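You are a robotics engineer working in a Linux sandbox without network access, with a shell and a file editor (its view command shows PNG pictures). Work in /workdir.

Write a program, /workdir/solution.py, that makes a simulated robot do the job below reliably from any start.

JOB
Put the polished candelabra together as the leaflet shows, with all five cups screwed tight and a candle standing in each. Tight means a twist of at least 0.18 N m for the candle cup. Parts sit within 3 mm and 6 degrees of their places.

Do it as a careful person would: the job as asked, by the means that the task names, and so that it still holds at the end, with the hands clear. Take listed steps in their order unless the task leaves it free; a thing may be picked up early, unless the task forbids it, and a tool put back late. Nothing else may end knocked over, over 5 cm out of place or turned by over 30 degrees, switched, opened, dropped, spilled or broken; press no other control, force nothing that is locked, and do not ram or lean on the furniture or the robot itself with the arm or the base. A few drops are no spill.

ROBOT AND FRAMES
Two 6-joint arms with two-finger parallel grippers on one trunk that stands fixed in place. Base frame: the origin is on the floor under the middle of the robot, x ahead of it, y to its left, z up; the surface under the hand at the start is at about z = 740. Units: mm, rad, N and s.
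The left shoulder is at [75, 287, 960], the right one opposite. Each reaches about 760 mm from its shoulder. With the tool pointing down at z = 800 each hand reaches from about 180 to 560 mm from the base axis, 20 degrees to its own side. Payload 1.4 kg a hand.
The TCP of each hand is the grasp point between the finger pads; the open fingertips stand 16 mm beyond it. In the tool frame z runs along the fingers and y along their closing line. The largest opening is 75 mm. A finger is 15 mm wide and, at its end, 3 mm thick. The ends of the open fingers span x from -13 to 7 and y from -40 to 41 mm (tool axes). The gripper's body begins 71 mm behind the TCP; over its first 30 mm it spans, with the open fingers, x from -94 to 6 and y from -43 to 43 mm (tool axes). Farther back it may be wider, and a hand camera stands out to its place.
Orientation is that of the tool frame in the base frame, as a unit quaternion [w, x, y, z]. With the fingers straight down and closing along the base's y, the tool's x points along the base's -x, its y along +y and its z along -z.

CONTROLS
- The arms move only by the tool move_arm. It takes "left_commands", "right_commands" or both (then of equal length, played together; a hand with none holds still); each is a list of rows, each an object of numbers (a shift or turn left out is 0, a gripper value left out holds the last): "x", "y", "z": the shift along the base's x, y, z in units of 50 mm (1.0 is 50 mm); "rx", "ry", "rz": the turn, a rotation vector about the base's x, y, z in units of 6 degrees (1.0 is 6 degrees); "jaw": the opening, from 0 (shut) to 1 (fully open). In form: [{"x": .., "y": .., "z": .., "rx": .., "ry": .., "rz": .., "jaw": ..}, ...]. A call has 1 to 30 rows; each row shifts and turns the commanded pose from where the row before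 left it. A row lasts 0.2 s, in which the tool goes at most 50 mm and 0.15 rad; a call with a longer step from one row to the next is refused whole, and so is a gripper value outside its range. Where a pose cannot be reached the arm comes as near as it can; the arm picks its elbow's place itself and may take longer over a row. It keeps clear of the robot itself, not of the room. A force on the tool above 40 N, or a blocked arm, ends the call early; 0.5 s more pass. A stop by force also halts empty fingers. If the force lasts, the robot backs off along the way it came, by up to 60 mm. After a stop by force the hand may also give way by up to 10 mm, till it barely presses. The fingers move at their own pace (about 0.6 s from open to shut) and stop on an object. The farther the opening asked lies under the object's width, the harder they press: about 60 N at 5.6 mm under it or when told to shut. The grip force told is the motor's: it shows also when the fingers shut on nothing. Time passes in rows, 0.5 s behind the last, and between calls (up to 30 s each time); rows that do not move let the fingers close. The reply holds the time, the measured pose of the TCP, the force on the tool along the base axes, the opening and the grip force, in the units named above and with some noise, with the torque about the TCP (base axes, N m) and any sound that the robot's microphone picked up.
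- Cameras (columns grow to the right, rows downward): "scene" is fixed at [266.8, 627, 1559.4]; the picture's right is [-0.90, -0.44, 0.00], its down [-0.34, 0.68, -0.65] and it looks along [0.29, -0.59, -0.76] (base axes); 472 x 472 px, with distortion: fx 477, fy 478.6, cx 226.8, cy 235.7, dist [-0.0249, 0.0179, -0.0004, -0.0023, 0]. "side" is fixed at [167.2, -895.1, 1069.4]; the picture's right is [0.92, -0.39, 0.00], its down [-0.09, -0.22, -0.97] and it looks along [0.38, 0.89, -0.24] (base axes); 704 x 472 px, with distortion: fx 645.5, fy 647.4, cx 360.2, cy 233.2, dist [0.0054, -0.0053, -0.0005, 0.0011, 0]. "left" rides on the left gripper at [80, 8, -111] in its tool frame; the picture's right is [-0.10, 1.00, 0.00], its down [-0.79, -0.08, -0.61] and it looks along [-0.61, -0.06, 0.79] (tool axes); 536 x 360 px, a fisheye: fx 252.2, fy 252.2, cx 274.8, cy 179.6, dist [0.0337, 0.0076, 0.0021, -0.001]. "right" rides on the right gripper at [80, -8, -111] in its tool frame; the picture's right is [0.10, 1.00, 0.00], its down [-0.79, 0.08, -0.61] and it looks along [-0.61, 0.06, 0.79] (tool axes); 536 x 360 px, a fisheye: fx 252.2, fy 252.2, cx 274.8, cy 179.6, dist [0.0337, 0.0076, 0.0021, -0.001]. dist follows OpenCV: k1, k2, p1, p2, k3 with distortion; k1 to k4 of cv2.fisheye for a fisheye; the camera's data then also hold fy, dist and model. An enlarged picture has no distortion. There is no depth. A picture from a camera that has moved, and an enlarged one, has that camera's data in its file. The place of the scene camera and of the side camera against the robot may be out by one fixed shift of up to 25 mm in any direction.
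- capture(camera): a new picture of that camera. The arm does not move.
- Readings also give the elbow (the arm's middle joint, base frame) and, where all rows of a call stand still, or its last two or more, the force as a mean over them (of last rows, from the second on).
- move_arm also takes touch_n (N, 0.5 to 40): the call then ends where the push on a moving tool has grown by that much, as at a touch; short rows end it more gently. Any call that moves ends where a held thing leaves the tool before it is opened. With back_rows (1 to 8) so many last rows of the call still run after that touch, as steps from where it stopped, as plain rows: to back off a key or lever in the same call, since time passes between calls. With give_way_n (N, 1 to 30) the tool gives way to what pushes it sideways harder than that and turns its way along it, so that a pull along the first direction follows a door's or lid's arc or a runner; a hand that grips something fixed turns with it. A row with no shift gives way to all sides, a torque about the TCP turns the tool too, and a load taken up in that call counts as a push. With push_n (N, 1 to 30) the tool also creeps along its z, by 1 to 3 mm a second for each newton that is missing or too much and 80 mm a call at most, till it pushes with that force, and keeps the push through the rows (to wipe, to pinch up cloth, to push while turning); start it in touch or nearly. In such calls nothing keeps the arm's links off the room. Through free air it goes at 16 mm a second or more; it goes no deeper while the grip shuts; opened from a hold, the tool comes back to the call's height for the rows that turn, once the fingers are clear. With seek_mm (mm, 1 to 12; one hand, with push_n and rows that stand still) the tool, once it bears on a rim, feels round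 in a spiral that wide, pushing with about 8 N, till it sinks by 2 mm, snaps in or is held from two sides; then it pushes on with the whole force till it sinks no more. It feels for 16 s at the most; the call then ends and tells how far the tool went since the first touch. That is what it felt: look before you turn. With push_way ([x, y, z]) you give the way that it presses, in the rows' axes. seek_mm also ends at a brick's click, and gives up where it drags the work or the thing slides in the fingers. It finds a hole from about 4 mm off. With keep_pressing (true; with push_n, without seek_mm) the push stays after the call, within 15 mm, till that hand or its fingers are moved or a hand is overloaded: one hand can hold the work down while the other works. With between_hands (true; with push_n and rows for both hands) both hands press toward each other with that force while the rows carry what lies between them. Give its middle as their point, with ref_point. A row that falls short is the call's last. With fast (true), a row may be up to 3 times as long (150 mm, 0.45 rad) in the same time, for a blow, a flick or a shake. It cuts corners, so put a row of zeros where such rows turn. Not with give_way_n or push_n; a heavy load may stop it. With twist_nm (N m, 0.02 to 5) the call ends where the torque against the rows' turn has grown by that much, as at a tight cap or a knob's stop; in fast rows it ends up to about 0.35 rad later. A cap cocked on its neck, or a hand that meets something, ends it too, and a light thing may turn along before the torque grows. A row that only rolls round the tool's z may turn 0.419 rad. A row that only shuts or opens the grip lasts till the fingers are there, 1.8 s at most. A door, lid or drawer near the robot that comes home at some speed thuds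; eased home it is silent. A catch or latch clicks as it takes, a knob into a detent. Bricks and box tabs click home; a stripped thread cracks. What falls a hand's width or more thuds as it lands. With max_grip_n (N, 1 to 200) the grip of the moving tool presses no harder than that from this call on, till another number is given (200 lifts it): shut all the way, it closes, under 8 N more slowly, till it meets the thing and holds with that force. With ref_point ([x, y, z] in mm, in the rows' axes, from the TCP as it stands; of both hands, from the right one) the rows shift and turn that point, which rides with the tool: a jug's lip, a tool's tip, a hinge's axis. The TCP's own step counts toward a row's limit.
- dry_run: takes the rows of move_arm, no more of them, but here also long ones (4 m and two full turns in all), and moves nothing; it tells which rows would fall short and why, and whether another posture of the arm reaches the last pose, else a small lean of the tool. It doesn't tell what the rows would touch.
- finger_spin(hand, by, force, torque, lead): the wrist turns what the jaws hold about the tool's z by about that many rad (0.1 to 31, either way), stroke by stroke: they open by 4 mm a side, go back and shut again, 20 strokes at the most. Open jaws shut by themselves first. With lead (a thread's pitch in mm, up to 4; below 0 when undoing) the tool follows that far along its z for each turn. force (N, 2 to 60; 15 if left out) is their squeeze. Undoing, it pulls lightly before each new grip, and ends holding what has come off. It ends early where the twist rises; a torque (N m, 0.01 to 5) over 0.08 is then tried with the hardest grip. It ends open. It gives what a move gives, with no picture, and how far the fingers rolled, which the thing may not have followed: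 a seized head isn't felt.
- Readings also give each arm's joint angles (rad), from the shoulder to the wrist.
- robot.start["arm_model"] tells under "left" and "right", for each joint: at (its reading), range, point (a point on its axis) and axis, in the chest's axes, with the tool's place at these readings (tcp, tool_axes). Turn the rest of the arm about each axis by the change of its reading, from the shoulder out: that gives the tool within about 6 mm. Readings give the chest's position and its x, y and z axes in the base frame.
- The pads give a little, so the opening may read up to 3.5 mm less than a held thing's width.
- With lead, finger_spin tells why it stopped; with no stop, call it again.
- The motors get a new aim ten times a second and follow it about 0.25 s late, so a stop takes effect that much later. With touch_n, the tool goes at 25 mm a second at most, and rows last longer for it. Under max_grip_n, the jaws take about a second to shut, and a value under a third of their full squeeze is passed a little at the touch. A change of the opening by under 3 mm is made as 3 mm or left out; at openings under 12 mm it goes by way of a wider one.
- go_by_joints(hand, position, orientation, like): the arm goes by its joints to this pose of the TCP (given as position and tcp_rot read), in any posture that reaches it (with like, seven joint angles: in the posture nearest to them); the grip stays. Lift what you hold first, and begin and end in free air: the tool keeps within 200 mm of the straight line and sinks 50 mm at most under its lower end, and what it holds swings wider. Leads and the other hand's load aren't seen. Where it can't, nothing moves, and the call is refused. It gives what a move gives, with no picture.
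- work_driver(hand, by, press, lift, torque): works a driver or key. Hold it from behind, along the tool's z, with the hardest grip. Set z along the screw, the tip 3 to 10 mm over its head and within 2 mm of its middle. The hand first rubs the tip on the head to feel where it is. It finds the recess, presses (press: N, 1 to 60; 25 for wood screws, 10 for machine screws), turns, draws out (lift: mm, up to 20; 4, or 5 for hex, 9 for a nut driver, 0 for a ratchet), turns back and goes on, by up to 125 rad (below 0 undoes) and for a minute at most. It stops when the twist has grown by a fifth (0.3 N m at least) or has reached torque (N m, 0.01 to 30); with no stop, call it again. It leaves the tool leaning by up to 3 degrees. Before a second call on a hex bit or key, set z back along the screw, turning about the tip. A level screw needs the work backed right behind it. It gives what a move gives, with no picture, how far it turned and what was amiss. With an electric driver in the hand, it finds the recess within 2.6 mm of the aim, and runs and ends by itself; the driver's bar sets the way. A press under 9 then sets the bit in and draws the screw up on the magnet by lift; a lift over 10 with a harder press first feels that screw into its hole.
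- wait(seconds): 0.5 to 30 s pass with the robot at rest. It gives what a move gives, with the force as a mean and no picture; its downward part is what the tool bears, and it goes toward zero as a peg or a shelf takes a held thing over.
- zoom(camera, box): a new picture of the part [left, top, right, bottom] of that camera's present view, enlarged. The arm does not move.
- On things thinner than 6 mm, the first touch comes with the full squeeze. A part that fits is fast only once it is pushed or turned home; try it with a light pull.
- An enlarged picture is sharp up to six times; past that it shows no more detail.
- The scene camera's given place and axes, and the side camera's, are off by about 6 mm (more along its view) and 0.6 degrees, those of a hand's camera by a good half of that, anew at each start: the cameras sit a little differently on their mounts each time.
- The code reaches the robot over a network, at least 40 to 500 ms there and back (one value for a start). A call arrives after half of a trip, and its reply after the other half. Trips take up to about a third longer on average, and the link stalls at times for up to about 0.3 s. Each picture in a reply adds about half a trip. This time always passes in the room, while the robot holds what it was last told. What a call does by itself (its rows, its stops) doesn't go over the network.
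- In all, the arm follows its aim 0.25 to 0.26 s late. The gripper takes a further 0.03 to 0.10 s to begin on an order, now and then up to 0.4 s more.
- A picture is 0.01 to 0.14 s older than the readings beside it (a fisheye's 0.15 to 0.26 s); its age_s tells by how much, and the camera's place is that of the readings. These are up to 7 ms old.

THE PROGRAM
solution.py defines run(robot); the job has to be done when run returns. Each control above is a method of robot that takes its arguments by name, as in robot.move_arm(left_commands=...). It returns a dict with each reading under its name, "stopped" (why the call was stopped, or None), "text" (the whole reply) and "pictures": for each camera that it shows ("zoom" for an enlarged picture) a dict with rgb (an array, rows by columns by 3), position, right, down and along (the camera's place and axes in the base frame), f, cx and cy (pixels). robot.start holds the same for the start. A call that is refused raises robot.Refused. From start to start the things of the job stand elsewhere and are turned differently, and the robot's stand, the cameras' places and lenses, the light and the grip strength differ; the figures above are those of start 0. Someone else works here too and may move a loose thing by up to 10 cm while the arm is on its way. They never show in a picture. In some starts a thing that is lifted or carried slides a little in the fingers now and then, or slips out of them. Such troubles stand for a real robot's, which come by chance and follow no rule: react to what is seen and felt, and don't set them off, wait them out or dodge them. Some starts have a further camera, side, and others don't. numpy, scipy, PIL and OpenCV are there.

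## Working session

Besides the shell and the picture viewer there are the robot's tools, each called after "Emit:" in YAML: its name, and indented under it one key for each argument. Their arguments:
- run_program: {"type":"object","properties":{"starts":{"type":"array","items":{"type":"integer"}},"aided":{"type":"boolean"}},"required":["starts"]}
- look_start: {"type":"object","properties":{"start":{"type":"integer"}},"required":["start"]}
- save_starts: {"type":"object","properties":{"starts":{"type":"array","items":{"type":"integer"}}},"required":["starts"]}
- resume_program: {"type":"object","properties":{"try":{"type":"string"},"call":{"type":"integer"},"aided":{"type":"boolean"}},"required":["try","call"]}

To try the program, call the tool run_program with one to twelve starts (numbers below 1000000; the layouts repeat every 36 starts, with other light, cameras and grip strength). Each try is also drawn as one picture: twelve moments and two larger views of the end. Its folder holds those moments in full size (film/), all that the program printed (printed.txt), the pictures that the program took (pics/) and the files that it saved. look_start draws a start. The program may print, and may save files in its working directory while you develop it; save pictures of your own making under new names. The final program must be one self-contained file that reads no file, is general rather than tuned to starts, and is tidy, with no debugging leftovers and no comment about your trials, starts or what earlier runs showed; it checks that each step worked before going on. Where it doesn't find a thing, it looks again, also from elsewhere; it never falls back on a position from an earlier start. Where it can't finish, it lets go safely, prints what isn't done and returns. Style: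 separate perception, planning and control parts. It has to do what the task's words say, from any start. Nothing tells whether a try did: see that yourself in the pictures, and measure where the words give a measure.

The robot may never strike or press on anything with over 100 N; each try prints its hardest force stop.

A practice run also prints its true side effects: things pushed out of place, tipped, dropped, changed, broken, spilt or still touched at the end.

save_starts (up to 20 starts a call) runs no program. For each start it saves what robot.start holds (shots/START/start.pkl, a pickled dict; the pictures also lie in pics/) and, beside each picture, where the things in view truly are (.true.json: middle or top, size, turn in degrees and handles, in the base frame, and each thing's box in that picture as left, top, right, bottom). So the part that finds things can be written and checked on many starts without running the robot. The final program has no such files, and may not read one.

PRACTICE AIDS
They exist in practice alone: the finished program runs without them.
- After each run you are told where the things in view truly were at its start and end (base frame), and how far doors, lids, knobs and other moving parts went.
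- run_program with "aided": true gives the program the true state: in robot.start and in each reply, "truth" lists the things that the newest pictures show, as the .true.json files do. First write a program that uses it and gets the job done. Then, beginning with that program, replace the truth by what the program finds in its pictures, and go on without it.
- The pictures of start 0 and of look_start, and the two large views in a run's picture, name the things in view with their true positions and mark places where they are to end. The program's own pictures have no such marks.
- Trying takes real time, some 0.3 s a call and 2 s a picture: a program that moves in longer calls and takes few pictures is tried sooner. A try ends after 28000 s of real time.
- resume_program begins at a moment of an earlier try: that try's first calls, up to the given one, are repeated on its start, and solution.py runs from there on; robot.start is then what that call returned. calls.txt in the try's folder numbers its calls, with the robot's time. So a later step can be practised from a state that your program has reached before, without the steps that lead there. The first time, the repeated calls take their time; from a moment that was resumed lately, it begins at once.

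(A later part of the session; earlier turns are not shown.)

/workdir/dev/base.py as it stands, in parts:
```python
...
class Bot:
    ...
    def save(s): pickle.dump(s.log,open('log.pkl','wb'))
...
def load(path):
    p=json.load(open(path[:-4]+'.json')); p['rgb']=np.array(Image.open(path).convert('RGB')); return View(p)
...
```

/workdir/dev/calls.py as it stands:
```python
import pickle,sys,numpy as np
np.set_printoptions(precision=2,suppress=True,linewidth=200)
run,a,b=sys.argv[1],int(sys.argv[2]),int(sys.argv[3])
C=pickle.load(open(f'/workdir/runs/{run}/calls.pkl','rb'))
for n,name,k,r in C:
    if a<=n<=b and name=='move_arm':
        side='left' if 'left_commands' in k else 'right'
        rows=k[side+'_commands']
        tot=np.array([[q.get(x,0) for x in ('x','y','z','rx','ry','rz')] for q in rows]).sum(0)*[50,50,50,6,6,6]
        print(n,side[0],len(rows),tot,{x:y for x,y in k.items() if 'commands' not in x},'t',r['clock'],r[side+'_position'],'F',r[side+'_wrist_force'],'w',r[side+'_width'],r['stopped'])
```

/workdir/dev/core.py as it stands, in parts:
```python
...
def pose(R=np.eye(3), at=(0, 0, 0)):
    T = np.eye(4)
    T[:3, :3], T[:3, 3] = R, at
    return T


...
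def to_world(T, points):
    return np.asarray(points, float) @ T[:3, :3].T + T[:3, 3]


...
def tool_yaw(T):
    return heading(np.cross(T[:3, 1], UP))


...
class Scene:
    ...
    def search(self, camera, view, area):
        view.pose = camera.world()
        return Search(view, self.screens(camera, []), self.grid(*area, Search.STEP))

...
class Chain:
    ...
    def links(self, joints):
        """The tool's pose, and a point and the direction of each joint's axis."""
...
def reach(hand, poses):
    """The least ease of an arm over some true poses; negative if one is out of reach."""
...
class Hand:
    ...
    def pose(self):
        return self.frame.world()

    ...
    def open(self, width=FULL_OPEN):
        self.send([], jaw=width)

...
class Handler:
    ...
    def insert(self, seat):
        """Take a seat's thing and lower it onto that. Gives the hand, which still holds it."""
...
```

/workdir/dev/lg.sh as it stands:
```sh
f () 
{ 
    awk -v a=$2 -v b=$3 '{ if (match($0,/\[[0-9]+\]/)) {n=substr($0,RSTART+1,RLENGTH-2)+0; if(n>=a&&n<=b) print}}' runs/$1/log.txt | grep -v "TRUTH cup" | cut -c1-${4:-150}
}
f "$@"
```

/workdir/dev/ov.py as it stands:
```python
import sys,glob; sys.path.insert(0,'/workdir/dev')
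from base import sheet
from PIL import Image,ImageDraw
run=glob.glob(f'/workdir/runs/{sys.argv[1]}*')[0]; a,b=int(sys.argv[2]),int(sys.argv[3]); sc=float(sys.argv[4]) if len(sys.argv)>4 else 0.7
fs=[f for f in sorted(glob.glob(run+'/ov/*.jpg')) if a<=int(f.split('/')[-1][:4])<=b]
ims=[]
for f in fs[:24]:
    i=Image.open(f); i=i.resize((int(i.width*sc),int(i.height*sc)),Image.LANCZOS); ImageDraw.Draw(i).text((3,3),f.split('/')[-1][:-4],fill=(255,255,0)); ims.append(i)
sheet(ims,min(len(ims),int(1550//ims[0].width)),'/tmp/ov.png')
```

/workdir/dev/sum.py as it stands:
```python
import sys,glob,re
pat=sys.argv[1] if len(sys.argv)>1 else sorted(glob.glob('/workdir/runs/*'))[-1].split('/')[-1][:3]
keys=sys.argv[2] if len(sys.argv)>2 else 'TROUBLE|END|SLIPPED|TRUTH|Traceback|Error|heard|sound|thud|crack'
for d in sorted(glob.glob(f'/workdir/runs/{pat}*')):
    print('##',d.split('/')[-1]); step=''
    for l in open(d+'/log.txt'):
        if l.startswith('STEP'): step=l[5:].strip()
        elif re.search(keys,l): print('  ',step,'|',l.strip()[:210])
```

Emit:
run_program:
  starts: [78,79,80,81,82,83]
  aided: true

```text
start 78: the program ran to its end; ended at 1537 s after 932 calls; force stops 0; side effects: cand cup1 on the floor; picture: runs/026_start78/film.png
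truly, at the start (base frame, mm): candelabra foot middle [510.0, 46.0, 816.0], turned -72.0 degrees; brass collar middle [358.0, 171.0, 750.0], turned -84.0 degrees; brass baluster middle [412.0, 261.0, 761.0], turned -106.0 degrees; brass sleeve middle [315.0, 248.0, 757.0], turned -92.0 degrees; brass arm cross middle [584.0, 292.0, 765.0], turned -57.0 degrees; drip pan middle [404.0, -97.0, 762.0], turned -82.0 degrees; red candle middle [478.0, -86.0, 793.0], turned -82.0 degrees; drip pan middle [413.0, -161.0, 762.0], turned -82.0 degrees; red candle middle [487.0, -151.0, 793.0], turned -82.0 degrees; drip pan middle [422.0, -226.0, 762.0], turned -82.0 degrees; red candle middle [496.0, -215.0, 793.0], turned -82.0 degrees; drip pan middle [431.0, -290.0, 762.0], turned -82.0 degrees; red candle middle [506.0, -280.0, 793.0], turned -82.0 degrees; drip pan middle [440.0, -354.0, 762.0], turned -82.0 degrees; red candle middle [515.0, -344.0, 793.0], turned -82.0 degrees; candle cup middle [330.0, -108.0, 768.0], turned -82.0 degrees
truly, at the end (base frame, mm): candelabra foot middle [279.0, 32.0, 816.0], turned -93.0 degrees; brass collar middle [278.0, 32.0, 772.0], turned -43.0 degrees; brass baluster middle [279.0, 31.0, 803.0], turned 84.0 degrees; brass sleeve middle [279.0, 32.0, 863.0], turned -128.0 degrees; brass arm cross middle [279.0, 32.0, 830.0], turned -127.0 degrees; drip pan middle [279.0, 32.0, 884.0], turned -115.0 degrees; red candle middle [478.0, -87.0, 793.0], turned -82.0 degrees; drip pan middle [330.0, 100.0, 846.0], turned 3.0 degrees; red candle middle [487.0, -151.0, 793.0], turned -82.0 degrees; drip pan middle [211.0, 85.0, 846.0], turned 16.0 degrees; red candle middle [496.0, -215.0, 793.0], turned -82.0 degrees; drip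 pan middle [347.0, -19.0, 846.0], turned 14.0 degrees; red candle middle [506.0, -280.0, 793.0], turned -82.0 degrees; drip pan middle [228.0, -35.0, 846.0], turned 54.0 degrees; red candle middle [515.0, -344.0, 793.0], turned -82.0 degrees; candle cup middle [279.0, 32.0, 901.0], turned -66.0 degrees
GAVE UP at cup 2 of 5: the cup is nowhere to be seen

start 79: the program ran to its end; ended at 761 s after 518 calls; force stops 0; side effects: cand cup0 is still touched; picture: runs/026_start79/film.png
truly, at the start (base frame, mm): candelabra foot middle [553.0, 51.0, 816.0], turned -96.0 degrees; brass collar middle [434.0, 141.0, 750.0], turned -76.0 degrees; brass baluster middle [313.0, 127.0, 761.0], turned -86.0 degrees; brass sleeve middle [337.0, 187.0, 757.0], turned -78.0 degrees; brass arm cross middle [569.0, 305.0, 765.0], turned -59.0 degrees; drip pan middle [439.0, -74.0, 762.0], turned -86.0 degrees; red candle middle [514.0, -68.0, 793.0], turned -86.0 degrees; drip pan middle [444.0, -139.0, 762.0], turned -86.0 degrees; red candle middle [518.0, -133.0, 793.0], turned -86.0 degrees; drip pan middle [448.0, -204.0, 762.0], turned -86.0 degrees; red candle middle [523.0, -198.0, 793.0], turned -86.0 degrees; drip pan middle [453.0, -268.0, 762.0], turned -86.0 degrees; red candle middle [528.0, -263.0, 793.0], turned -86.0 degrees; drip pan middle [458.0, -333.0, 762.0], turned -86.0 degrees; red candle middle [533.0, -328.0, 793.0], turned -86.0 degrees; candle cup middle [364.0, -79.0, 768.0], turned -86.0 degrees
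truly, at the end (base frame, mm): candelabra foot middle [276.0, 25.0, 816.0], turned -124.0 degrees; brass collar middle [276.0, 24.0, 772.0], turned -5.0 degrees; brass baluster middle [276.0, 25.0, 803.0], turned -140.0 degrees; brass sleeve middle [276.0, 25.0, 863.0], turned -94.0 degrees; brass arm cross middle [276.0, 25.0, 830.0], turned -134.0 degrees; drip pan middle [277.0, 25.0, 884.0], turned -125.0 degrees; red candle middle [514.0, -68.0, 793.0], turned -86.0 degrees; drip pan middle [335.0, 87.0, 846.0], turned -123.0 degrees; red candle middle [518.0, -133.0, 793.0], turned -86.0 degrees; drip pan middle [215.0, 84.0, 846.0], turned -11.0 degrees; red candle middle [523.0, -198.0, 793.0], turned -86.0 degrees; drip pan middle [336.0, -34.0, 846.0], turned 13.0 degrees; red candle middle [528.0, -263.0, 793.0], turned -86.0 degrees; drip pan middle [217.0, -36.0, 846.0], turned -2.0 degrees; red candle middle [533.0, -328.0, 793.0], turned -86.0 degrees; candle cup middle [365.0, -79.0, 791.0], turned -85.0 degrees
GAVE UP at cup 1 of 5: there is no clear way

start 80: the program ran to its end; ended at 1898 s after 1111 calls; force stops 0; side effects: none; picture: runs/026_start80/film.png
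truly, at the start (base frame, mm): candelabra foot middle [515.0, -21.0, 816.0], turned -102.0 degrees; brass collar middle [354.0, 109.0, 750.0], turned -126.0 degrees; brass baluster middle [335.0, 199.0, 761.0], turned -110.0 degrees; brass sleeve middle [399.0, 162.0, 757.0], turned -95.0 degrees; brass arm cross middle [582.0, 212.0, 765.0], turned -49.0 degrees; drip pan middle [484.0, -198.0, 762.0], turned -75.0 degrees; red candle middle [556.0, -179.0, 793.0], turned -75.0 degrees; drip pan middle [501.0, -261.0, 762.0], turned -75.0 degrees; red candle middle [573.0, -242.0, 793.0], turned -75.0 degrees; drip pan middle [518.0, -324.0, 762.0], turned -75.0 degrees; red candle middle [590.0, -304.0, 793.0], turned -75.0 degrees; drip pan middle [534.0, -387.0, 762.0], turned -75.0 degrees; red candle middle [607.0, -367.0, 793.0], turned -75.0 degrees; drip pan middle [551.0, -449.0, 762.0], turned -75.0 degrees; red candle middle [624.0, -430.0, 793.0], turned -75.0 degrees; candle cup middle [411.0, -218.0, 768.0], turned -75.0 degrees
truly, at the end (base frame, mm): candelabra foot middle [285.0, 1.0, 816.0], turned -80.0 degrees; brass collar middle [285.0, 1.0, 772.0], turned -43.0 degrees; brass baluster middle [285.0, 1.0, 803.0], turned -104.0 degrees; brass sleeve middle [285.0, 2.0, 863.0], turned -122.0 degrees; brass arm cross middle [286.0, 1.0, 830.0], turned -136.0 degrees; drip pan middle [286.0, 2.0, 884.0], turned 32.0 degrees; red candle middle [347.0, 60.0, 902.0], turned -37.0 degrees; drip pan middle [347.0, 59.0, 846.0], turned -1.0 degrees; red candle middle [227.0, 63.0, 902.0], turned -20.0 degrees; drip pan middle [228.0, 62.0, 846.0], turned -18.0 degrees; red candle middle [345.0, -60.0, 902.0], turned -35.0 degrees; drip pan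 middle [344.0, -61.0, 846.0], turned -5.0 degrees; red candle middle [225.0, -57.0, 902.0], turned -9.0 degrees; drip pan middle [225.0, -57.0, 846.0], turned 4.0 degrees; red candle middle [286.0, 2.0, 940.0], turned -6.0 degrees; candle cup middle [285.0, 1.0, 901.0], turned 44.0 degrees
done

start 81: the program ran to its end; ended at 307 s after 250 calls; force stops 0; side effects: none; picture: runs/026_start81/film.png
truly, at the start (base frame, mm): candelabra foot middle [482.0, 57.0, 816.0], turned -92.0 degrees; brass collar middle [417.0, 199.0, 750.0], turned -110.0 degrees; brass baluster middle [348.0, 162.0, 761.0], turned -63.0 degrees; brass sleeve middle [381.0, 328.0, 757.0], turned -75.0 degrees; brass arm cross middle [577.0, 282.0, 765.0], turned -44.0 degrees; drip pan middle [532.0, -75.0, 762.0], turned -91.0 degrees; red candle middle [607.0, -76.0, 793.0], turned -91.0 degrees; drip pan middle [530.0, -140.0, 762.0], turned -91.0 degrees; red candle middle [605.0, -141.0, 793.0], turned -91.0 degrees; drip pan middle [529.0, -205.0, 762.0], turned -91.0 degrees; red candle middle [604.0, -206.0, 793.0], turned -91.0 degrees; drip pan middle [527.0, -270.0, 762.0], turned -91.0 degrees; red candle middle [602.0, -271.0, 793.0], turned -91.0 degrees; drip pan middle [526.0, -335.0, 762.0], turned -91.0 degrees; red candle middle [601.0, -336.0, 793.0], turned -91.0 degrees; candle cup middle [457.0, -73.0, 768.0], turned -91.0 degrees
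truly, at the end (base frame, mm): candelabra foot middle [281.0, 2.0, 816.0], turned -115.0 degrees; brass collar middle [383.0, 199.0, 750.0], turned -152.0 degrees; brass baluster middle [348.0, 162.0, 761.0], turned -63.0 degrees; brass sleeve middle [381.0, 328.0, 757.0], turned -75.0 degrees; brass arm cross middle [577.0, 282.0, 765.0], turned -44.0 degrees; drip pan middle [532.0, -75.0, 762.0], turned -91.0 degrees; red candle middle [607.0, -76.0, 793.0], turned -91.0 degrees; drip pan middle [530.0, -140.0, 762.0], turned -91.0 degrees; red candle middle [605.0, -141.0, 793.0], turned -91.0 degrees; drip pan middle [529.0, -205.0, 762.0], turned -91.0 degrees; red candle middle [604.0, -206.0, 793.0], turned -91.0 degrees; drip pan middle [527.0, -270.0, 762.0], turned -91.0 degrees; red candle middle [602.0, -271.0, 793.0], turned -91.0 degrees; drip pan middle [526.0, -335.0, 762.0], turned -91.0 degrees; red candle middle [601.0, -336.0, 793.0], turned -91.0 degrees; candle cup middle [457.0, -73.0, 768.0], turned -91.0 degrees
GAVE UP at the collar: the collar is not where it was

start 82: the program ran to its end; ended at 1883 s after 974 calls; force stops 0; side effects: none; picture: runs/026_start82/film.png
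truly, at the start (base frame, mm): candelabra foot middle [512.0, 38.0, 816.0], turned -106.0 degrees; brass collar middle [341.0, 114.0, 750.0], turned -64.0 degrees; brass baluster middle [375.0, 245.0, 761.0], turned -61.0 degrees; brass sleeve middle [398.0, 345.0, 757.0], turned -118.0 degrees; brass arm cross middle [573.0, 289.0, 765.0], turned -54.0 degrees; drip pan middle [441.0, -104.0, 762.0], turned -78.0 degrees; red candle middle [514.0, -88.0, 793.0], turned -78.0 degrees; drip pan middle [454.0, -168.0, 762.0], turned -78.0 degrees; red candle middle [528.0, -152.0, 793.0], turned -78.0 degrees; drip pan middle [468.0, -231.0, 762.0], turned -78.0 degrees; red candle middle [542.0, -215.0, 793.0], turned -78.0 degrees; drip pan middle [482.0, -295.0, 762.0], turned -78.0 degrees; red candle middle [555.0, -279.0, 793.0], turned -78.0 degrees; drip pan middle [496.0, -358.0, 762.0], turned -78.0 degrees; red candle middle [569.0, -342.0, 793.0], turned -78.0 degrees; candle cup middle [367.0, -120.0, 768.0], turned -78.0 degrees
truly, at the end (base frame, mm): candelabra foot middle [288.0, 17.0, 816.0], turned -132.0 degrees; brass collar middle [288.0, 18.0, 772.0], turned -72.0 degrees; brass baluster middle [287.0, 17.0, 803.0], turned -56.0 degrees; brass sleeve middle [288.0, 17.0, 863.0], turned -170.0 degrees; brass arm cross middle [288.0, 17.0, 830.0], turned -136.0 degrees; drip pan middle [288.0, 17.0, 884.0], turned -132.0 degrees; red candle middle [350.0, 76.0, 902.0], turned -53.0 degrees; drip pan middle [349.0, 75.0, 846.0], turned -3.0 degrees; red candle middle [229.0, 78.0, 902.0], turned -29.0 degrees; drip pan middle [229.0, 78.0, 846.0], turned -22.0 degrees; red candle middle [347.0, -44.0, 902.0], turned -129.0 degrees; drip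 pan middle [347.0, -44.0, 846.0], turned 12.0 degrees; red candle middle [226.0, -42.0, 902.0], turned -23.0 degrees; drip pan middle [227.0, -41.0, 846.0], turned -13.0 degrees; red candle middle [288.0, 17.0, 940.0], turned -17.0 degrees; candle cup middle [288.0, 17.0, 901.0], turned -72.0 degrees
done

start 83: the program ran to its end; ended at 2006 s after 1088 calls; force stops 0; side effects: none; picture: runs/026_start83/film.png
truly, at the start (base frame, mm): candelabra foot middle [470.0, 23.0, 816.0], turned -92.0 degrees; brass collar middle [495.0, 135.0, 750.0], turned -78.0 degrees; brass baluster middle [309.0, 152.0, 761.0], turned -97.0 degrees; brass sleeve middle [412.0, 294.0, 757.0], turned -66.0 degrees; brass arm cross middle [561.0, 286.0, 765.0], turned -60.0 degrees; drip pan middle [573.0, -134.0, 762.0], turned -91.0 degrees; red candle middle [648.0, -136.0, 793.0], turned -91.0 degrees; drip pan middle [571.0, -199.0, 762.0], turned -91.0 degrees; red candle middle [646.0, -201.0, 793.0], turned -91.0 degrees; drip pan middle [570.0, -264.0, 762.0], turned -91.0 degrees; red candle middle [644.0, -266.0, 793.0], turned -91.0 degrees; drip pan middle [568.0, -329.0, 762.0], turned -91.0 degrees; red candle middle [643.0, -331.0, 793.0], turned -91.0 degrees; drip pan middle [566.0, -394.0, 762.0], turned -91.0 degrees; red candle middle [641.0, -396.0, 793.0], turned -91.0 degrees; candle cup middle [498.0, -133.0, 768.0], turned -91.0 degrees
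truly, at the end (base frame, mm): candelabra foot middle [287.0, -2.0, 816.0], turned -113.0 degrees; brass collar middle [288.0, -2.0, 772.0], turned -120.0 degrees; brass baluster middle [288.0, -2.0, 803.0], turned 159.0 degrees; brass sleeve middle [288.0, -2.0, 863.0], turned 100.0 degrees; brass arm cross middle [288.0, -2.0, 830.0], turned -136.0 degrees; drip pan middle [288.0, -2.0, 884.0], turned -119.0 degrees; red candle middle [349.0, 57.0, 902.0], turned -72.0 degrees; drip pan middle [349.0, 57.0, 846.0], turned -2.0 degrees; red candle middle [715.0, -140.0, 750.0], turned -166.0 degrees; drip pan middle [229.0, 59.0, 846.0], turned -21.0 degrees; red candle middle [645.0, -266.0, 793.0], turned -91.0 degrees; drip pan middle [346.0, -63.0, 846.0], turned 39.0 degrees; red candle middle [643.0, -331.0, 793.0], turned -91.0 degrees; drip pan middle [227.0, -61.0, 846.0], turned 3.0 degrees; red candle middle [642.0, -396.0, 793.0], turned -91.0 degrees; candle cup middle [287.0, -2.0, 901.0], turned 121.0 degrees
GAVE UP at candle 2 of 5: the candle lies so that no hand can stand it up
```

```bash
cd /workdir; python3 dev/sum.py 026 'INJECT|TROUBLE|END|FOUND|ASIDE|RESCUE|Traceback' | grep -v "slipped out\|does not go down" | sed 's/ of 5//; s/Trouble//; s/  */ /g' | cut -c1-110 | awk '/^##/{n=0} n++<26' | head -130
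```

```text
## 026_start78
 the baluster | [99] INJECT baluster from [414.79 262.33 825.79] rise 86
 the baluster | [170] FOUND baluster [538.3 160.51 764.22] [ 0.31 -0.89 -0.34]
 the baluster | [170] RESCUE baluster [538.3 160.51 764.22] [ 0.31 -0.89 -0.34]
 the baluster | [192] FOUND baluster [535.27 185.76 765.13] [-0.33 -0.88 -0.34]
 the baluster | [192] RESCUE baluster [535.27 185.76 765.13] [-0.33 -0.88 -0.34]
 the baluster | [222] FOUND baluster [492.34 179.07 764.89] [-0.89 0.35 -0.3 ]
 the baluster | [222] RESCUE baluster [492.34 179.07 764.89] [-0.89 0.35 -0.3 ]
 the baluster | [261] FOUND baluster [474.95 136.39 766.15] [-0.35 -0.88 -0.31]
 the baluster | [261] RESCUE baluster [474.95 136.39 766.15] [-0.35 -0.88 -0.31]
 the baluster | [302] FOUND baluster [443.03 117.17 764.28] [-0.92 -0.22 -0.32]
 the baluster | [302] RESCUE baluster [443.03 117.17 764.28] [-0.92 -0.22 -0.32]
 the baluster | [333] FOUND baluster [457.99 145.04 765.41] [ 0.16 0.93 -0.33]
 the baluster | [333] RESCUE baluster [457.99 145.04 765.41] [ 0.16 0.93 -0.33]
 pan 3 | [520] INJECT pan from [ 369.69 -190.32 828.88] rise 71
 pan 3 | [529] FOUND pan [ 369.9 -190.04 750. ] [0. 0. 1.]
 pan 3 | [540] TROUBLE ('there is no clear way')
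 pan 4 | [571] INJECT pan from [ 429.13 -289.05 835.3 ] rise 77
 pan 4 | [580] FOUND pan [ 429.49 -289.08 758.73] [0. 0. 1.]
 cup 2 | [719] INJECT cup from [ 335.29 -171.77 833.27] rise 83
 cup 2 | [736] FOUND cup [ 260.41 -183.37 775.53] [-0.01 0. -1. ]
 cup 2 | [736] RESCUE cup [ 260.41 -183.37 775.53] [-0.01 0. -1. ]
 cup 2 | [782] FOUND cup [ 253.75 -294.73 750.06] [-0.03 0.96 0.29]
 cup 2 | [782] RESCUE cup [ 253.75 -294.73 750.06] [-0.03 0.96 0.29]
 cup 2 | [929] TROUBLE Hopeless('the cup is nowhere to be seen')
 cup 2 | END GAVE UP at cup 2 of 5: the cup is nowhere to be seen real 2046 cpu 180 {'zoom': (488, 527), 'move
## 026_start79
 the baluster | [99] INJECT baluster from [319.48 128.74 778.24] rise 38
 the baluster | [110] FOUND baluster [270.38 158.57 763.77] [-0.83 0.48 -0.29]
 the baluster | [110] RESCUE baluster [270.38 158.57 763.77] [-0.83 0.48 -0.29]
 the baluster | [142] FOUND baluster [295.43 231.54 763.59] [-0.21 0.92 -0.32]
 the baluster | [142] RESCUE baluster [295.43 231.54 763.59] [-0.21 0.92 -0.32]
 the cross | [205] INJECT cross from [563.05 277.28 796.62] rise 57
 the cross | [213] FOUND cross [540.42 277.15 740. ] [-0. 0. 1.]
 pan 1 | [273] INJECT pan from [448.36 -74.96 816.07] rise 59
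 pan 1 | [282] FOUND pan [446.86 -71.34 757.58] [ 0. -0. 1.]
 pan 4 | [370] INJECT pan from [ 460.7 -266.35 835.94] rise 79
 pan 4 | [379] FOUND pan [ 461.63 -266.16 757.97] [-0. -0. 1.]
 pan 5 | [404] INJECT pan from [ 465.24 -332.92 841.31] rise 84
 pan 5 | [413] FOUND pan [ 467.09 -331.89 757.92] [ 0. -0. 1.]
 cup 1 | [434] RESCUE cup [372.02 -78.56 749.15] [0. 0. 1.]
 cup 1 | [438] TROUBLE ('the cup is not where it was')
 cup 1 | [457] FOUND cup [371.21 -79.44 750. ] [0. 0. 1.]
 cup 1 | [457] RESCUE cup [371.21 -79.44 750. ] [0. 0. 1.]
 cup 1 | [461] TROUBLE ('the cup is not where it was')
 cup 1 | [476] FOUND cup [371.65 -78.8 750. ] [0. 0. 1.]
 cup 1 | [476] RESCUE cup [371.65 -78.8 750. ] [0. 0. 1.]
 cup 1 | [480] TROUBLE ('the cup is not where it was')
 cup 1 | [497] FOUND cup [371.66 -78.36 750. ] [0. 0. 1.]
 cup 1 | [497] RESCUE cup [371.66 -78.36 750. ] [0. 0. 1.]
 cup 1 | [504] TROUBLE ('there is no clear way')
 cup 1 | [505] ASIDE cup
## 026_start80
 the collar | [81] INJECT collar from [357.82 106.8 765.25] rise 25
 the collar | [94] FOUND collar [359.76 107.43 740. ] [ 0. -0. 1.]
 pan 2 | [232] INJECT pan from [ 504.6 -264.06 824.1 ] rise 67
 pan 2 | [241] FOUND pan [ 503.72 -263.13 757.81] [0. 0. 1.]
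 cup 1 | [338] INJECT cup from [ 412.43 -221.78 823.11] rise 74
 cup 1 | [356] FOUND cup [ 360.19 -265.46 775.7 ] [-0. 0.01 -1. ]
 cup 1 | [356] RESCUE cup [ 360.19 -265.46 775.7 ] [-0. 0.01 -1. ]
 cup 1 | [383] FOUND cup [ 346.34 -250.73 753.02] [ 0.19 -0.98 -0. ]
 cup 1 | [383] RESCUE cup [ 346.34 -250.73 753.02] [ 0.19 -0.98 -0. ]
 cup 3 | [537] INJECT cup from [ 445.02 -344.75 806.27] rise 57
 cup 3 | [548] FOUND cup [ 420.78 -390.81 754.15] [-0.88 -0.48 -0. ]
 cup 3 | [548] RESCUE cup [ 420.78 -390.81 754.15] [-0.88 -0.48 -0. ]
 cup 3 | [687] ASIDE cup
 cup 5 | [840] INJECT cup from [ 478.37 -470.79 781.4 ] rise 32
 cup 5 | [851] FOUND cup [ 477.74 -470.55 749.63] [ 0. -0. 1.]
 candle 2 | [947] INJECT candle from [ 576.27 -244.84 787.79] rise 38
 candle 2 | [960] FOUND candle [ 573.78 -244.8 750. ] [0.03 0. 1. ]
 candle 3 | [1004] INJECT candle from [ 592.38 -307.59 782.29] rise 33
 candle 3 | [1017] FOUND candle [ 590.42 -307.8 750.51] [ 0.03 -0. 1. ]
 candle 5 | [1073] INJECT candle from [ 612.25 -413.49 804.17] rise 55
 candle 5 | [1083] FOUND candle [ 606.2 -405.1 750. ] [-0. 0. 1.]
 moving the hands clear | END done real 3381 cpu 190 {'zoom': (417, 378), 'move_arm': (677, 2759), 'capture': 
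## 026_start81
 the collar | [70] INJECT collar from [415.2 176.1 787.17] rise 47
 the collar | [83] FOUND collar [394.36 197.31 761.06] [ 0.01 0.01 -1. ]
 the collar | [83] RESCUE collar [394.36 197.31 761.06] [ 0.01 0.01 -1. ]
 the collar | [87] TROUBLE ('the collar is not where it was')
 the collar | [95] FOUND collar [394.33 196.03 760.62] [ 0.01 0.02 -1. ]
 the collar | [95] RESCUE collar [394.33 196.03 760.62] [ 0.01 0.02 -1. ]
 the collar | [99] TROUBLE ('the collar is not where it was')
 the collar | [107] FOUND collar [394.29 196.24 760.48] [ 0.01 0.02 -1. ]
 the collar | [107] RESCUE collar [394.29 196.24 760.48] [ 0.01 0.02 -1. ]
 the collar | [111] TROUBLE ('the collar is not where it was')
 the collar | [129] FOUND collar [394.15 194.88 760.39] [ 0.01 -0. -1. ]
 the collar | [129] RESCUE collar [394.15 194.88 760.39] [ 0.01 -0. -1. ]
 the collar | [134] TROUBLE ('the collar is not where it was')
 the collar | [152] FOUND collar [394.01 195.33 760.24] [ 0. -0. -1.]
 the collar | [152] RESCUE collar [394.01 195.33 760.24] [ 0. -0. -1.]
 the collar | [157] TROUBLE ('the collar is not where it was')
 the collar | [175] FOUND collar [393.46 194.97 759.98] [ 0. -0. -1.]
 the collar | [175] RESCUE collar [393.46 194.97 759.98] [ 0. -0. -1.]
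 the collar | [180] TROUBLE ('the collar is not where it was')
 the collar | [198] FOUND collar [393.67 194.43 760.47] [ 0. -0. -1.]
 the collar | [198] RESCUE collar [393.67 194.43 760.47] [ 0. -0. -1.]
 the collar | [202] TROUBLE ('the collar is not where it was')
 the collar | [220] FOUND collar [393.81 194.84 760.25] [ 0. -0. -1.]
 the collar | [220] RESCUE collar [393.81 194.84 760.25] [ 0. -0. -1.]
 the collar | [225] TROUBLE ('the collar is not where it was')
## 026_start82
 the collar | [75] INJECT collar from [334.92 114.98 795.63] rise 56
 the collar | [88] FOUND collar [311.93 122.66 759.85] [ 0.01 -0.07 -1. ]
 the collar | [88] RESCUE collar [311.93 122.66 759.85] [ 0.01 -0.07 -1. ]
 the collar | [109] FOUND collar [425.25 147.86 760.37] [-0.39 0.81 -0.43]
 the collar | [109] RESCUE collar [425.25 147.86 760.37] [-0.39 0.81 -0.43]
 the collar | [136] FOUND collar [430.23 145.98 740. ] [-0. 0. 1.]
 the cross | [194] INJECT cross from [566.33 291.54 803.75] rise 64
 the cross | [202] FOUND cross [580.14 291.87 740. ] [-0. -0. 1.]
 pan 2 | [287] INJECT pan from [ 445.62 -165.5 797.78] rise 40
 pan 2 | [296] FOUND pan [ 445.76 -165.12 757.95] [0. 0. 1.]
 candle 1 | [765] INJECT candle from [504.52 -87.02 780.44] rise 31
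 candle 1 | [778] FOUND candle [503.48 -87.54 750.91] [0.02 0.01 1. ]
 candle 3 | [845] INJECT candle from [ 539.18 -211.4 841.36] rise 92
 candle 3 | [859] FOUND candle [ 545.04 -209.89 768.7 ] [-0.98 -0.17 -0.07]
 candle 3 | [859] RESCUE candle [ 545.04 -209.89 768.7 ] [-0.98 -0.17 -0.07]
 moving the hands clear | END done real 3245 cpu 168 {'zoom': (345, 384), 'move_arm': (614, 2645), 'capture': 
## 026_start83
 the sleeve | [188] INJECT sleeve from [417.3 297.09 812.95] rise 73
 the sleeve | [234] FOUND sleeve [581.62 288.1 751.24] [-0.99 0.16 -0. ]
 the sleeve | [234] RESCUE sleeve [581.62 288.1 751.24] [-0.99 0.16 -0. ]
 pan 2 | [371] TROUBLE ('the foot is not where it was')
 pan 2 | [383] FOUND foot [290.38 1.43 740. ] [0. 0. 1.]
 pan 2 | [387] TROUBLE ('the foot is not where it was')
 pan 2 | [399] FOUND foot [290.41 1.46 740. ] [0. 0. 1.]
 pan 3 | [422] INJECT pan from [ 572.16 -261.91 812.06] rise 55
 pan 3 | [431] FOUND pan [ 572.2 -263. 757.77] [-0. 0. 1.]
 pan 4 | [461] INJECT pan from [ 570.2 -328.43 788.55] rise 32
 pan 4 | [470] FOUND pan [ 570.2 -329.47 757.72] [-0. 0. 1.]
```

```bash
cd /workdir; bash dev/lg.sh 026_start79 430 442 150 | head -20; bash dev/lg.sh 026_start79 497 520 150 | head -24; python3 dev/ov.py 026_start79 435 438 0.8; cp /tmp/ov.png /tmp/ov1.png;  python3 dev/ov.py 026_start81 83 87 0.8; python3 -c "
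from PIL import Image
a=Image.open('/tmp/ov1.png');b=Image.open('/tmp/ov.png');c=Image.new('RGB',(max(a.width,b.width),a.height+b.height));c.paste(a,(0,0));c.paste(b,(0,a.height));c.thumbnail((1400,900));c.save('/tmp/ov.png')"; bash dev/lg.sh 026_start81 70 88 200 | head -12
```

```text
   [431] right pan+9 f=753 score 0.67 rest 0.59/533 n=794 chi=1.8 d=[ 0.  0. -0.] [ 0. -0. -0.]
  [431] aligned [-0.03  0.48  2.68] doubt [0.22 0.23 0.2 ] in hand [ 0.84  0.   14.44]
  [432] inserted [-0.67 -0.11 -0.17] [-0.22  0.15] F [0.3, 0.3, 2.9]
   [434] right foot+9 f=719 score 0.72 n=692 chi=2.2 d=[-0.2  0.5 -0.3] [-0.   0.1  0. ]
  [434] confirmed pan [-0.13  0.14  0.46] cross yaw -44 foot [283.29  24.7 ]
  [434] RESCUE cup [372.02 -78.56 749.15] [0. 0. 1.]
   [436] right cup f=1531 score 0.99 n=23 chi=0.9 d=[-0.5  0.6 -0.1] [-0. -0.  0.]
   [438] right MISS cup f=1305 score 0.00 n=0 chi=0.0 d=[0. 0. 0.] [0. 0. 0.]
  [438] TROUBLE Trouble('the cup is not where it was')
   [441] right tray+10 f=318 score 0.63 n=329 chi=2.6 d=[-0.3  1.3  0.1] [0.1 0.1 0.1]
  [441] FIND cup [371.86 -78.61 749.29]
   [497] right cup f=1383 score 0.76 n=329 chi=0.4 d=[-0.3  0.2 -0.1] [-0.   0.1  0. ]
   [497] identify cup by right: True [([372.0, -79.0, 750.0], 1), ([372.0, -79.0, 750.0], 1), ([372.0, -79.0, 786.0], -1)] [0.76, 0.76, 0.75, 0.76, 0.
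  [497] FOUND cup [371.66 -78.36 750.  ] [0. 0. 1.] 
  [497] RESCUE cup [371.66 -78.36 750.  ] [0. 0. 1.]
   [499] right cup f=1535 score 0.55 n=434 chi=1.2 d=[ 0.6  0.1 -0.4] [0.1 0.1 0. ]
   [501] right cup f=1326 score 0.55 n=463 chi=1.4 d=[ 0.2 -0.4 -0.2] [0.2 0.1 0. ]
  [502] gripped cup z 750.0 [ 0.03  0.   34.01]
   [504] right cup f=1313 score 0.57 n=323 chi=1.5 d=[-0.4 -0.   0. ] [-0.4  0.2 -0. ]
  [504] took cup right pitch 0/0 w 27.4 in hand [ 0.3  -0.16 34.04] axis [0.01 0.01 1.  ]
  [504] set down cup [ 270. -150.  740.] [-0.  0.  1.]
  [504] TROUBLE Trouble('there is no clear way')
  [505] ASIDE cup
   [506] right cup f=1349 score 0.60 n=318 chi=0.8 d=[-0.1  0.   0.1] [-0.2  0.1 -0. ]
  [506] set down cup [ 270.08 -150.07  740.06] [-0.  0.  1.]
  [506] TROUBLE Trouble('there is no clear way')
  [507] ASIDE cup
   [508] right cup f=1349 score 0.60 n=319 chi=0.6 d=[-0.   0.   0.1] [-0.1  0.  -0. ]
  [508] set down cup [ 270.1  -150.08  740.07] [-0.01  0.    1.  ]
  [508] TROUBLE Trouble('there is no clear way')
  [509] ASIDE cup
   [510] right cup f=1349 score 0.59 n=320 chi=0.5 d=[-0.  0.  0.] [-0.1  0.  -0. ]
  [510] set down cup [ 270.1  -150.09  740.08] [-0.01  0.    1.  ]
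  [510] TROUBLE Trouble('there is no clear way')
  [511] ASIDE cup
  [70] INJECT collar from [415.2  176.1  787.17] rise 47
  [72] TROUBLE Trouble('the collar has slipped out of the fingers')
   [73] TRUTH collar tilted [383.0, 199.0, 750.0] 180 -152.0
  [74] FIND collar [388.19 136.55 740.  ]
   [83] left collar f=1273 score 0.93 n=238 chi=0.6 d=[0.2 0.9 1.3] [ 0.4 -0.5  0. ]
   [83] identify collar by left: True [([388.0, 137.0, 740.0], 1), ([428.0, 196.0, 740.0], 1), ([394.0, 200.0, 740.0], 1), ([396.0, 200.0, 758.0], 0), ([381.0, 187.0, 758.0], 0), ([389.0, 200.0, 760.0
  [83] FOUND collar [394.36 197.31 761.06] [ 0.01  0.01 -1.  ] 
  [83] RESCUE collar [394.36 197.31 761.06] [ 0.01  0.01 -1.  ]
   [85] left collar f=1205 score 0.76 n=48 chi=1.2 d=[-0.7 -0.3 -1.3] [-0.   0.1  0.1]
   [87] left MISS collar f=1313 score 0.00 n=0 chi=0.0 d=[0. 0. 0.] [0. 0. 0.]
  [87] TROUBLE Trouble('the collar is not where it was')
```

View /tmp/ov.png

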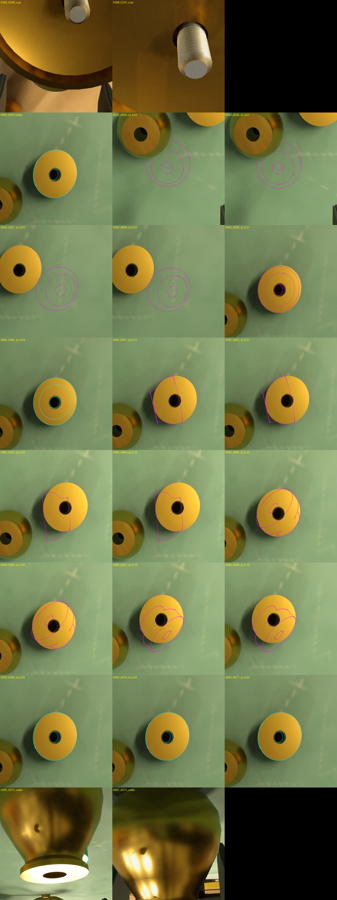

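```bash
cd /workdir; grep -E "took|set down|TRUTH baluster tilted|heard|STOPPED|TROUBLE" runs/026_start78/log.txt | awk -F'[][]' '($2>=170&&$2<=360)||($2>=736&&$2<=830)' | cut -c1-135 | sed 's/  */ /g' | head -48; grep -E "took baluster|set down baluster" runs/026_start79/log.txt | cut -c1-135| sed 's/  */ /g'
```

```text
 [179] took baluster left pitch 15/126 w 40.5 in hand [13.94 -0.06 -1.16] axis [ 0.31 -0.88 -0.36]
 [179] set down baluster [536.91 188.5 766.42] [-0.33 -0.88 -0.34]
 [184] TRUTH baluster tilted [529.0, 166.0, 757.0] 108 160.0
 [201] TRUTH baluster tilted [529.0, 164.0, 758.0] 108 160.0
 [204] took baluster left pitch -28/81 w 40.5 in hand [15.92 -0.1 9.96] axis [-0.33 -0.89 -0.32]
 [204] set down baluster [523.25 172.52 772.09] [ 0.32 -0.12 0.94]
 [209] TRUTH baluster tilted [473.0, 186.0, 757.0] 108 -112.0
 [231] took baluster left pitch 44/-64 w 40.5 in hand [-13.69 0.12 16.92] axis [-0.89 0.35 -0.31]
 [231] set down baluster [487.66 164.16 771.56] [0.11 0.28 0.95]
 [236] TRUTH baluster tilted [471.0, 113.0, 757.0] 108 160.0
 [271] took baluster left pitch 50/-59 w 40.5 in hand [-14.78 0.08 15.16] axis [-0.34 -0.89 -0.32]
 [271] set down baluster [466.93 124.11 751.76] [0.14 0.28 0.95]
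 [277] TRUTH baluster tilted [438.0, 113.0, 761.0] 78 -69.0
 [278] TRUTH baluster tilted [425.0, 111.0, 757.0] 108 -89.0
 [311] took baluster left pitch 44/-64 w 40.5 in hand [-14.68 -0.03 14.75] axis [-0.93 -0.22 -0.31]
 [311] set down baluster [451.28 116.6 771.81] [-0.06 -0.31 0.95]
 [316] TRUTH baluster tilted [462.0, 164.0, 757.0] 108 -24.0
 [341] TRUTH baluster tilted [462.0, 165.0, 757.0] 108 -23.0
 [343] took baluster left pitch 50/-58 w 40.5 in hand [-13.73 -0.14 16.27] axis [ 0.17 0.93 -0.31]
 [343] set down baluster [446.93 143.72 751.96] [0.15 0.3 0.94]
 [359] took baluster left pitch -12/-12 w 38.9 in hand [-0.68 0.12 21.8 ] axis [-0. 0.01 1. ]
 [744] took cup right pitch 50/-130 w 27.3 in hand [-17.31 0. -7.49] axis [ 0. 0.01 -1. ]
 [744] set down cup [ 251.13 -287.79 759.85] [-0.06 0.99 -0.14]
 [790] took cup right pitch -28/46 w 27.2 in hand [15.58 -0.03 23.81] axis [-0.04 0.96 0.27]
 [790] set down cup [ 250.23 -372.75 741.59] [-0.01 0.15 0.99]
 [799] move_arm: heard: thud
 [98] took baluster left pitch -12/-12 w 40.1 in hand [ 0.47 0.02 20.46] axis [-0. -0. 1.]
 [118] took baluster left pitch 0/-108 w 40.3 in hand [-15.12 -0.04 1.67] axis [-0.82 0.47 -0.32]
 [118] set down baluster [294.41 230.39 764.52] [-0.21 0.93 -0.29]
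 [151] took baluster left pitch 50/-59 w 40.3 in hand [-13.34 0.03 15.91] axis [-0.2 0.93 -0.32]
 [151] set down baluster [295.7 253.66 751.84] [-0.27 -0.17 0.95]
 [167] took baluster left pitch -12/-12 w 40.3 in hand [-0.24 0.04 20.22] axis [-0. -0. 1.]
```

```bash
cd /workdir; bash dev/lg.sh 026_start78 782 803 170 | sed 's/  */ /g' | head -20; python3 dev/calls.py 026_start78 790 800 | cut -c1-170; python3 dev/ov.py 026_start78 790 800 0.6
```

```text
 [782] right cup f=1276 score 0.81 n=162 chi=2.5 d=[-0.2 1.6 -2.6] [12.7 0.3 2.1]
 [782] identify cup by right: True [([250.0, -287.0, 760.0], 0), ([260.0, -183.0, 776.0], -1), ([254.0, -278.0, 740.0], 1), ([254.0, -296.0, 753.0], 0), ([254.0, -260.0
 [782] FOUND cup [ 253.75 -294.73 750.06] [-0.03 0.96 0.29] 
 [782] RESCUE cup [ 253.75 -294.73 750.06] [-0.03 0.96 0.29]
 [784] right cup f=1555 score 0.68 n=489 chi=1.1 d=[-0.4 -1. 0.4] [-0.1 -0. -0.2]
 [786] right cup f=1357 score 0.62 n=489 chi=0.9 d=[0. 0.1 0.4] [-0. -0. 0.]
 [788] gripped cup z 750.6 [15.64 0. 24.08]
 [790] right cup f=1313 score 0.67 n=347 chi=1.6 d=[0. 0.2 0.3] [-1.3 0.4 0.5]
 [790] took cup right pitch -28/46 w 27.2 in hand [15.58 -0.03 23.81] axis [-0.04 0.96 0.27]
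 [790] set down cup [ 250.23 -372.75 741.59] [-0.01 0.15 0.99]
 [791] move_arm: right hand out of reach, approached as far as the arm can: row 18 (row 18: the arm would meet the robot's body; short by 3.0 mm and 0.122 rad)
 [792] move_arm: right hand out of reach, approached as far as the arm can: row 1 (row 1: the arm would meet the robot's body; short by 24.0 mm and 0.0 rad)
 [793] right cup f=1357 score 0.73 n=348 chi=0.5 d=[ 0. -0. 0.] [-0.1 -0.2 0. ]
 [794] move_arm: right hand out of reach, approached as far as the arm can: row 1 (row 1: the arm would meet the robot's body; short by 4.0 mm and 0.052 rad)
 [795] move_arm: right hand out of reach, approached as far as the arm can: row 1 (row 1: the arm would meet the robot's body; short by 4.0 mm and 0.052 rad)
 [796] move_arm: right hand out of reach, approached as far as the arm can: row 1 (row 1: the arm would meet the robot's body; short by 3.0 mm and 0.052 rad)
 [797] move_arm: right hand out of reach, approached as far as the arm can: row 1 (row 1: the arm would meet the robot's body; short by 4.0 mm and 0.052 rad)
 [799] move_arm: heard: thud
 [801] right MISS cup f=1200 score 0.00 n=337 chi=2.2 d=[17.5 7.7 0. ] [ 0. -0. 0.1]
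 [802] scene MISS cup f=2473 score 0.04 n=199 chi=4.8 d=[-42. 0.8 0.3] [-0. -0. -0.2]
791 r 30 [  -9.1   -94.44   76.73    0.73  -54.26 -177.58] {} t 1369.7 [252.2, -321.5, 879.9] F [2.9, -0.1, 1.7] w 27.2 None
792 r 6 [ -0.34   0.37 -71.28   0.01  -0.03   0.  ] {} t 1370.8 [252.2, -321.5, 879.9] F [4.1, -0.4, 1.5] w 27.2 None
794 r 15 [  -3.38  -38.66 -105.74  -30.71  -30.82  -78.39] {} t 1372.6 [252.2, -321.5, 879.9] F [3.2, -0.6, 1.6] w 27.2 None
795 r 15 [  -3.38  -38.66 -105.74  -30.71  -30.82  -78.39] {} t 1373.7 [252.2, -321.5, 879.9] F [4.5, -0.5, 2.3] w 27.2 None
796 r 15 [  -3.38  -38.66 -105.74  -30.71  -30.82  -78.39] {} t 1374.7 [252.2, -321.6, 879.9] F [3.0, -0.3, 1.5] w 27.2 None
797 r 15 [  -3.38  -38.56 -105.74  -30.71  -30.82  -78.39] {} t 1375.8 [252.2, -321.6, 879.9] F [3.6, -1.3, 2.1] w 27.2 None
798 r 8 [-0.04  0.   -6.02  0.   -0.    0.  ] {} t 1378.3 [253.0, -321.9, 878.7] F [2.8, -0.7, 3.2] w 27.2 None
799 r 3 [0. 0. 0. 0. 0. 0.] {} t 1380.5 [253.5, -322.3, 878.3] F [3.5, 0.8, 1.8] w 74.9 None
800 r 6 [ 0.19 -0.02 36.06 -0.   -0.    0.  ] {} t 1382.6 [253.5, -322.1, 913.1] F [0.1, -0.2, -1.7] w 74.9 None
```

View /tmp/ov.png

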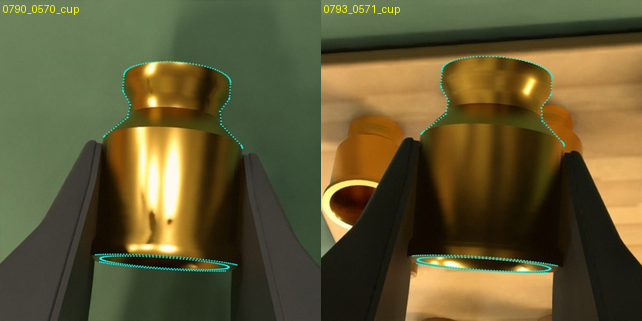

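```bash
cd /workdir; cat > /tmp/w.py <<'E'
import sys; sys.path.insert(0,'/workdir/dev')
from drops import *
calls=pickle.load(open('/workdir/runs/026_start78/calls.pkl','rb'))
job,n=pickle.load(open('/workdir/runs/026_start78/ck_cup1.pkl','rb'))
ch=job.scene.hands['right'].frame.chain
r=[c for c in calls if c[0]==791][0][3]
q=np.array(r['right_joint angles'])[MOVING_JOINTS]; T,pts,ax=ch.links(q)
print(q,ch.limits.T); print(pts); print(T); print(np.degrees(tool_yaw(T)))
E
python3 /tmp/w.py; grep -l "robot's body\|out of reach" runs/02[0-6]*/log.txt | head -20; grep -h "out of reach" runs/02[2-6]*/log.txt | sed 's/.*(row [0-9]*: //; s/;.*//' | sort | uniq -c
```

```text
[-0.09 -0.33  2.49  0.71  1.57 -0.1 ] [[-2.58 -1.54  0.03 -1.54  0.03 -2.06]
 [ 3.02  2.06  3.05  1.54  3.11  2.06]]
[[  60.   -299.9   919.  ]
 [  79.88 -301.75  959.9 ]
 [  -4.71 -293.76 1209.84]
 [ 231.12 -316.02 1123.4 ]
 [ 288.66 -321.47 1062.51]
 [ 260.09 -318.59 1018.04]]
[[  -0.96    0.      0.26  252.25]
 [  -0.01    1.     -0.02 -321.49]
 [  -0.26   -0.02   -0.96  880.06]
 [   0.      0.      0.      1.  ]]
-0.00800646153030884
runs/020_start14/log.txt
runs/020_start6/log.txt
runs/020_start7/log.txt
runs/020_start9/log.txt
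runs/024_start45/log.txt
runs/024_start49/log.txt
runs/024_start50/log.txt
runs/025_start52/log.txt
runs/025_start73/log.txt
runs/026_start78/log.txt
runs/026_start80/log.txt
runs/026_start81/log.txt
      2 joint 4 at its end (1 is at the shoulder)
     11 the arm can't take that pose from this posture
     83 the arm would meet the robot's body
```

```bash
cd /workdir; cat > /tmp/w.py <<'E'
import sys,glob,re; sys.path.insert(0,'/workdir/dev')
from drops import *
for d in sorted(glob.glob('/workdir/runs/02[4-6]*')):
    calls={c[0]:c for c in pickle.load(open(d+'/calls.pkl','rb'))}; step=''; last=-9
    for l in open(d+'/log.txt'):
        if l.startswith('STEP'): step=l[5:].strip()
        m=re.search(r'\[(\d+)\] move_arm: (\w+) hand out of reach.*\(row (\d+): (.*?); short by ([\d.]+) mm and ([\d.]+)',l)
        if m:
            n=int(m[1]); r=calls[n][3]; s=m[2]
            if n-last>6:
                w,x,y,z=r[s+'_tcp_rot']; T=pose(Rotation.from_quat([x,y,z,w]).as_matrix(),r[s+'_position'])
                cam=to_world(T,[(108,0,-125),(-44,0,-270)]); root=np.array([60,300 if s=='left' else -300])
                print(d[-11:],step[:9],n,s[0],'row',m[3],'/',len(calls[n][2][s+'_commands']),m[4][-14:],m[5],m[6],T[:3,3].round(),'cam',cam[0].round(),'%.0f'%np.linalg.norm(cam[0,:2]-root),'wrist',cam[1].round(),np.round(r[s+'_joint angles'],1)[MOVING_JOINTS])
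            last=n
E
python3 /tmp/w.py | sed 's/  */ /g' | head -40
```

```text
024_start45 standing 58 l row 1 / 3 m this posture 0.0 0.07 [285. 19. 847.] cam [206. 140. 927.] 217 wrist [ 261. 64. 1116.] [ 0.9 0.3 2. 0.5 1.5 -0.1]
024_start45 the balus 120 l row 7 / 17 the shoulder) 5.0 0.0 [355. 172. 934.] cam [ 288. 156. 1084.] 270 wrist [ 473. 182. 1180.] [0.3 0.6 1.3 1.5 1.5 0.4]
024_start45 cup 3 of 551 r row 1 / 7 m this posture 0.0 0.052 [221. 53. 882.] cam [146. -59. 978.] 256 wrist [ 213. 31. 1155.] [1.1 0.4 1.7 0.8 1.6 0.2]
024_start49 the balus 151 l row 9 / 23 the shoulder) 5.0 0.052 [362. 149. 922.] cam [ 321. 207. 1072.] 277 wrist [ 438. 63. 1170.] [ 0.5 0.7 1.2 1.5 1.6 -0.4]
024_start50 cup 2 of 427 r row 1 / 7 m this posture 0.0 0.052 [338. 62. 880.] cam [261. -52. 970.] 319 wrist [ 325. 33. 1151.] [ 0.9 0.7 1.3 0.9 1.5 -0. ]
024_start50 cup 3 of 492 r row 1 / 7 m this posture 0.0 0.052 [219. 64. 882.] cam [182. -69. 972.] 261 wrist [ 216. 32. 1153.] [ 1.1 0.4 1.7 0.8 1.5 -0.1]
024_start50 cup 5 of 629 r row 1 / 7 m this posture 0.0 0.052 [215. -56. 879.] cam [ 165. -184. 971.] 156 wrist [ 208. -85. 1151.] [ 1. 0.1 2.2 0.7 1.5 -0.2]
025_start52 cup 4 of 657 r row 1 / 7 m this posture 0.0 0.052 [334. -32. 878.] cam [202. -62. 973.] 277 wrist [ 312. -36. 1151.] [0.8 0.4 1.7 0.8 1.7 0.5]
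025_start52 cup 5 of 739 r row 1 / 7 m this posture 0.0 0.052 [217. -29. 879.] cam [102. -98. 976.] 206 wrist [ 201. -41. 1152.] [1. 0.2 2. 0.7 1.7 0.5]
025_start73 cup 2 of 472 r row 1 / 7 m this posture 0.0 0.052 [347. 65. 882.] cam [220. 10. 972.] 349 wrist [ 317. 52. 1153.] [0.9 0.7 1.2 0.9 1.7 0.5]
025_start73 cup 3 of 535 r row 1 / 7 m this posture 0.0 0.052 [226. 65. 884.] cam [105. -5. 973.] 299 wrist [ 197. 46. 1155.] [1.1 0.5 1.6 0.8 1.7 0.6]
025_start73 cup 4 of 599 r row 1 / 7 m this posture 0.0 0.052 [347. -56. 880.] cam [210. -77. 969.] 269 wrist [ 313. -61. 1151.] [0.7 0.4 1.8 0.8 1.7 0.5]
026_start78 cup 2 of 791 r row 18 / 30 e robot's body 3.0 0.122 [ 252. -322. 880.] cam [ 115. -319. 972.] 58 wrist [ 223. -316. 1152.] [-0.1 -0.3 2.5 0.7 1.6 -0.1]
026_start80 cup 3 of 572 r row 13 / 28 e robot's body 10.0 0.035 [ 245. -277. 910.] cam [ 108. -308. 997.] 49 wrist [ 208. -289. 1181.] [ 0.1 -0.4 2.4 0.8 1.5 -0.1]
026_start81 standing 58 l row 1 / 3 m this posture 0.0 0.07 [283. 20. 847.] cam [204. 141. 928.] 215 wrist [ 260. 66. 1116.] [ 0.9 0.3 2. 0.5 1.5 -0.1]
```

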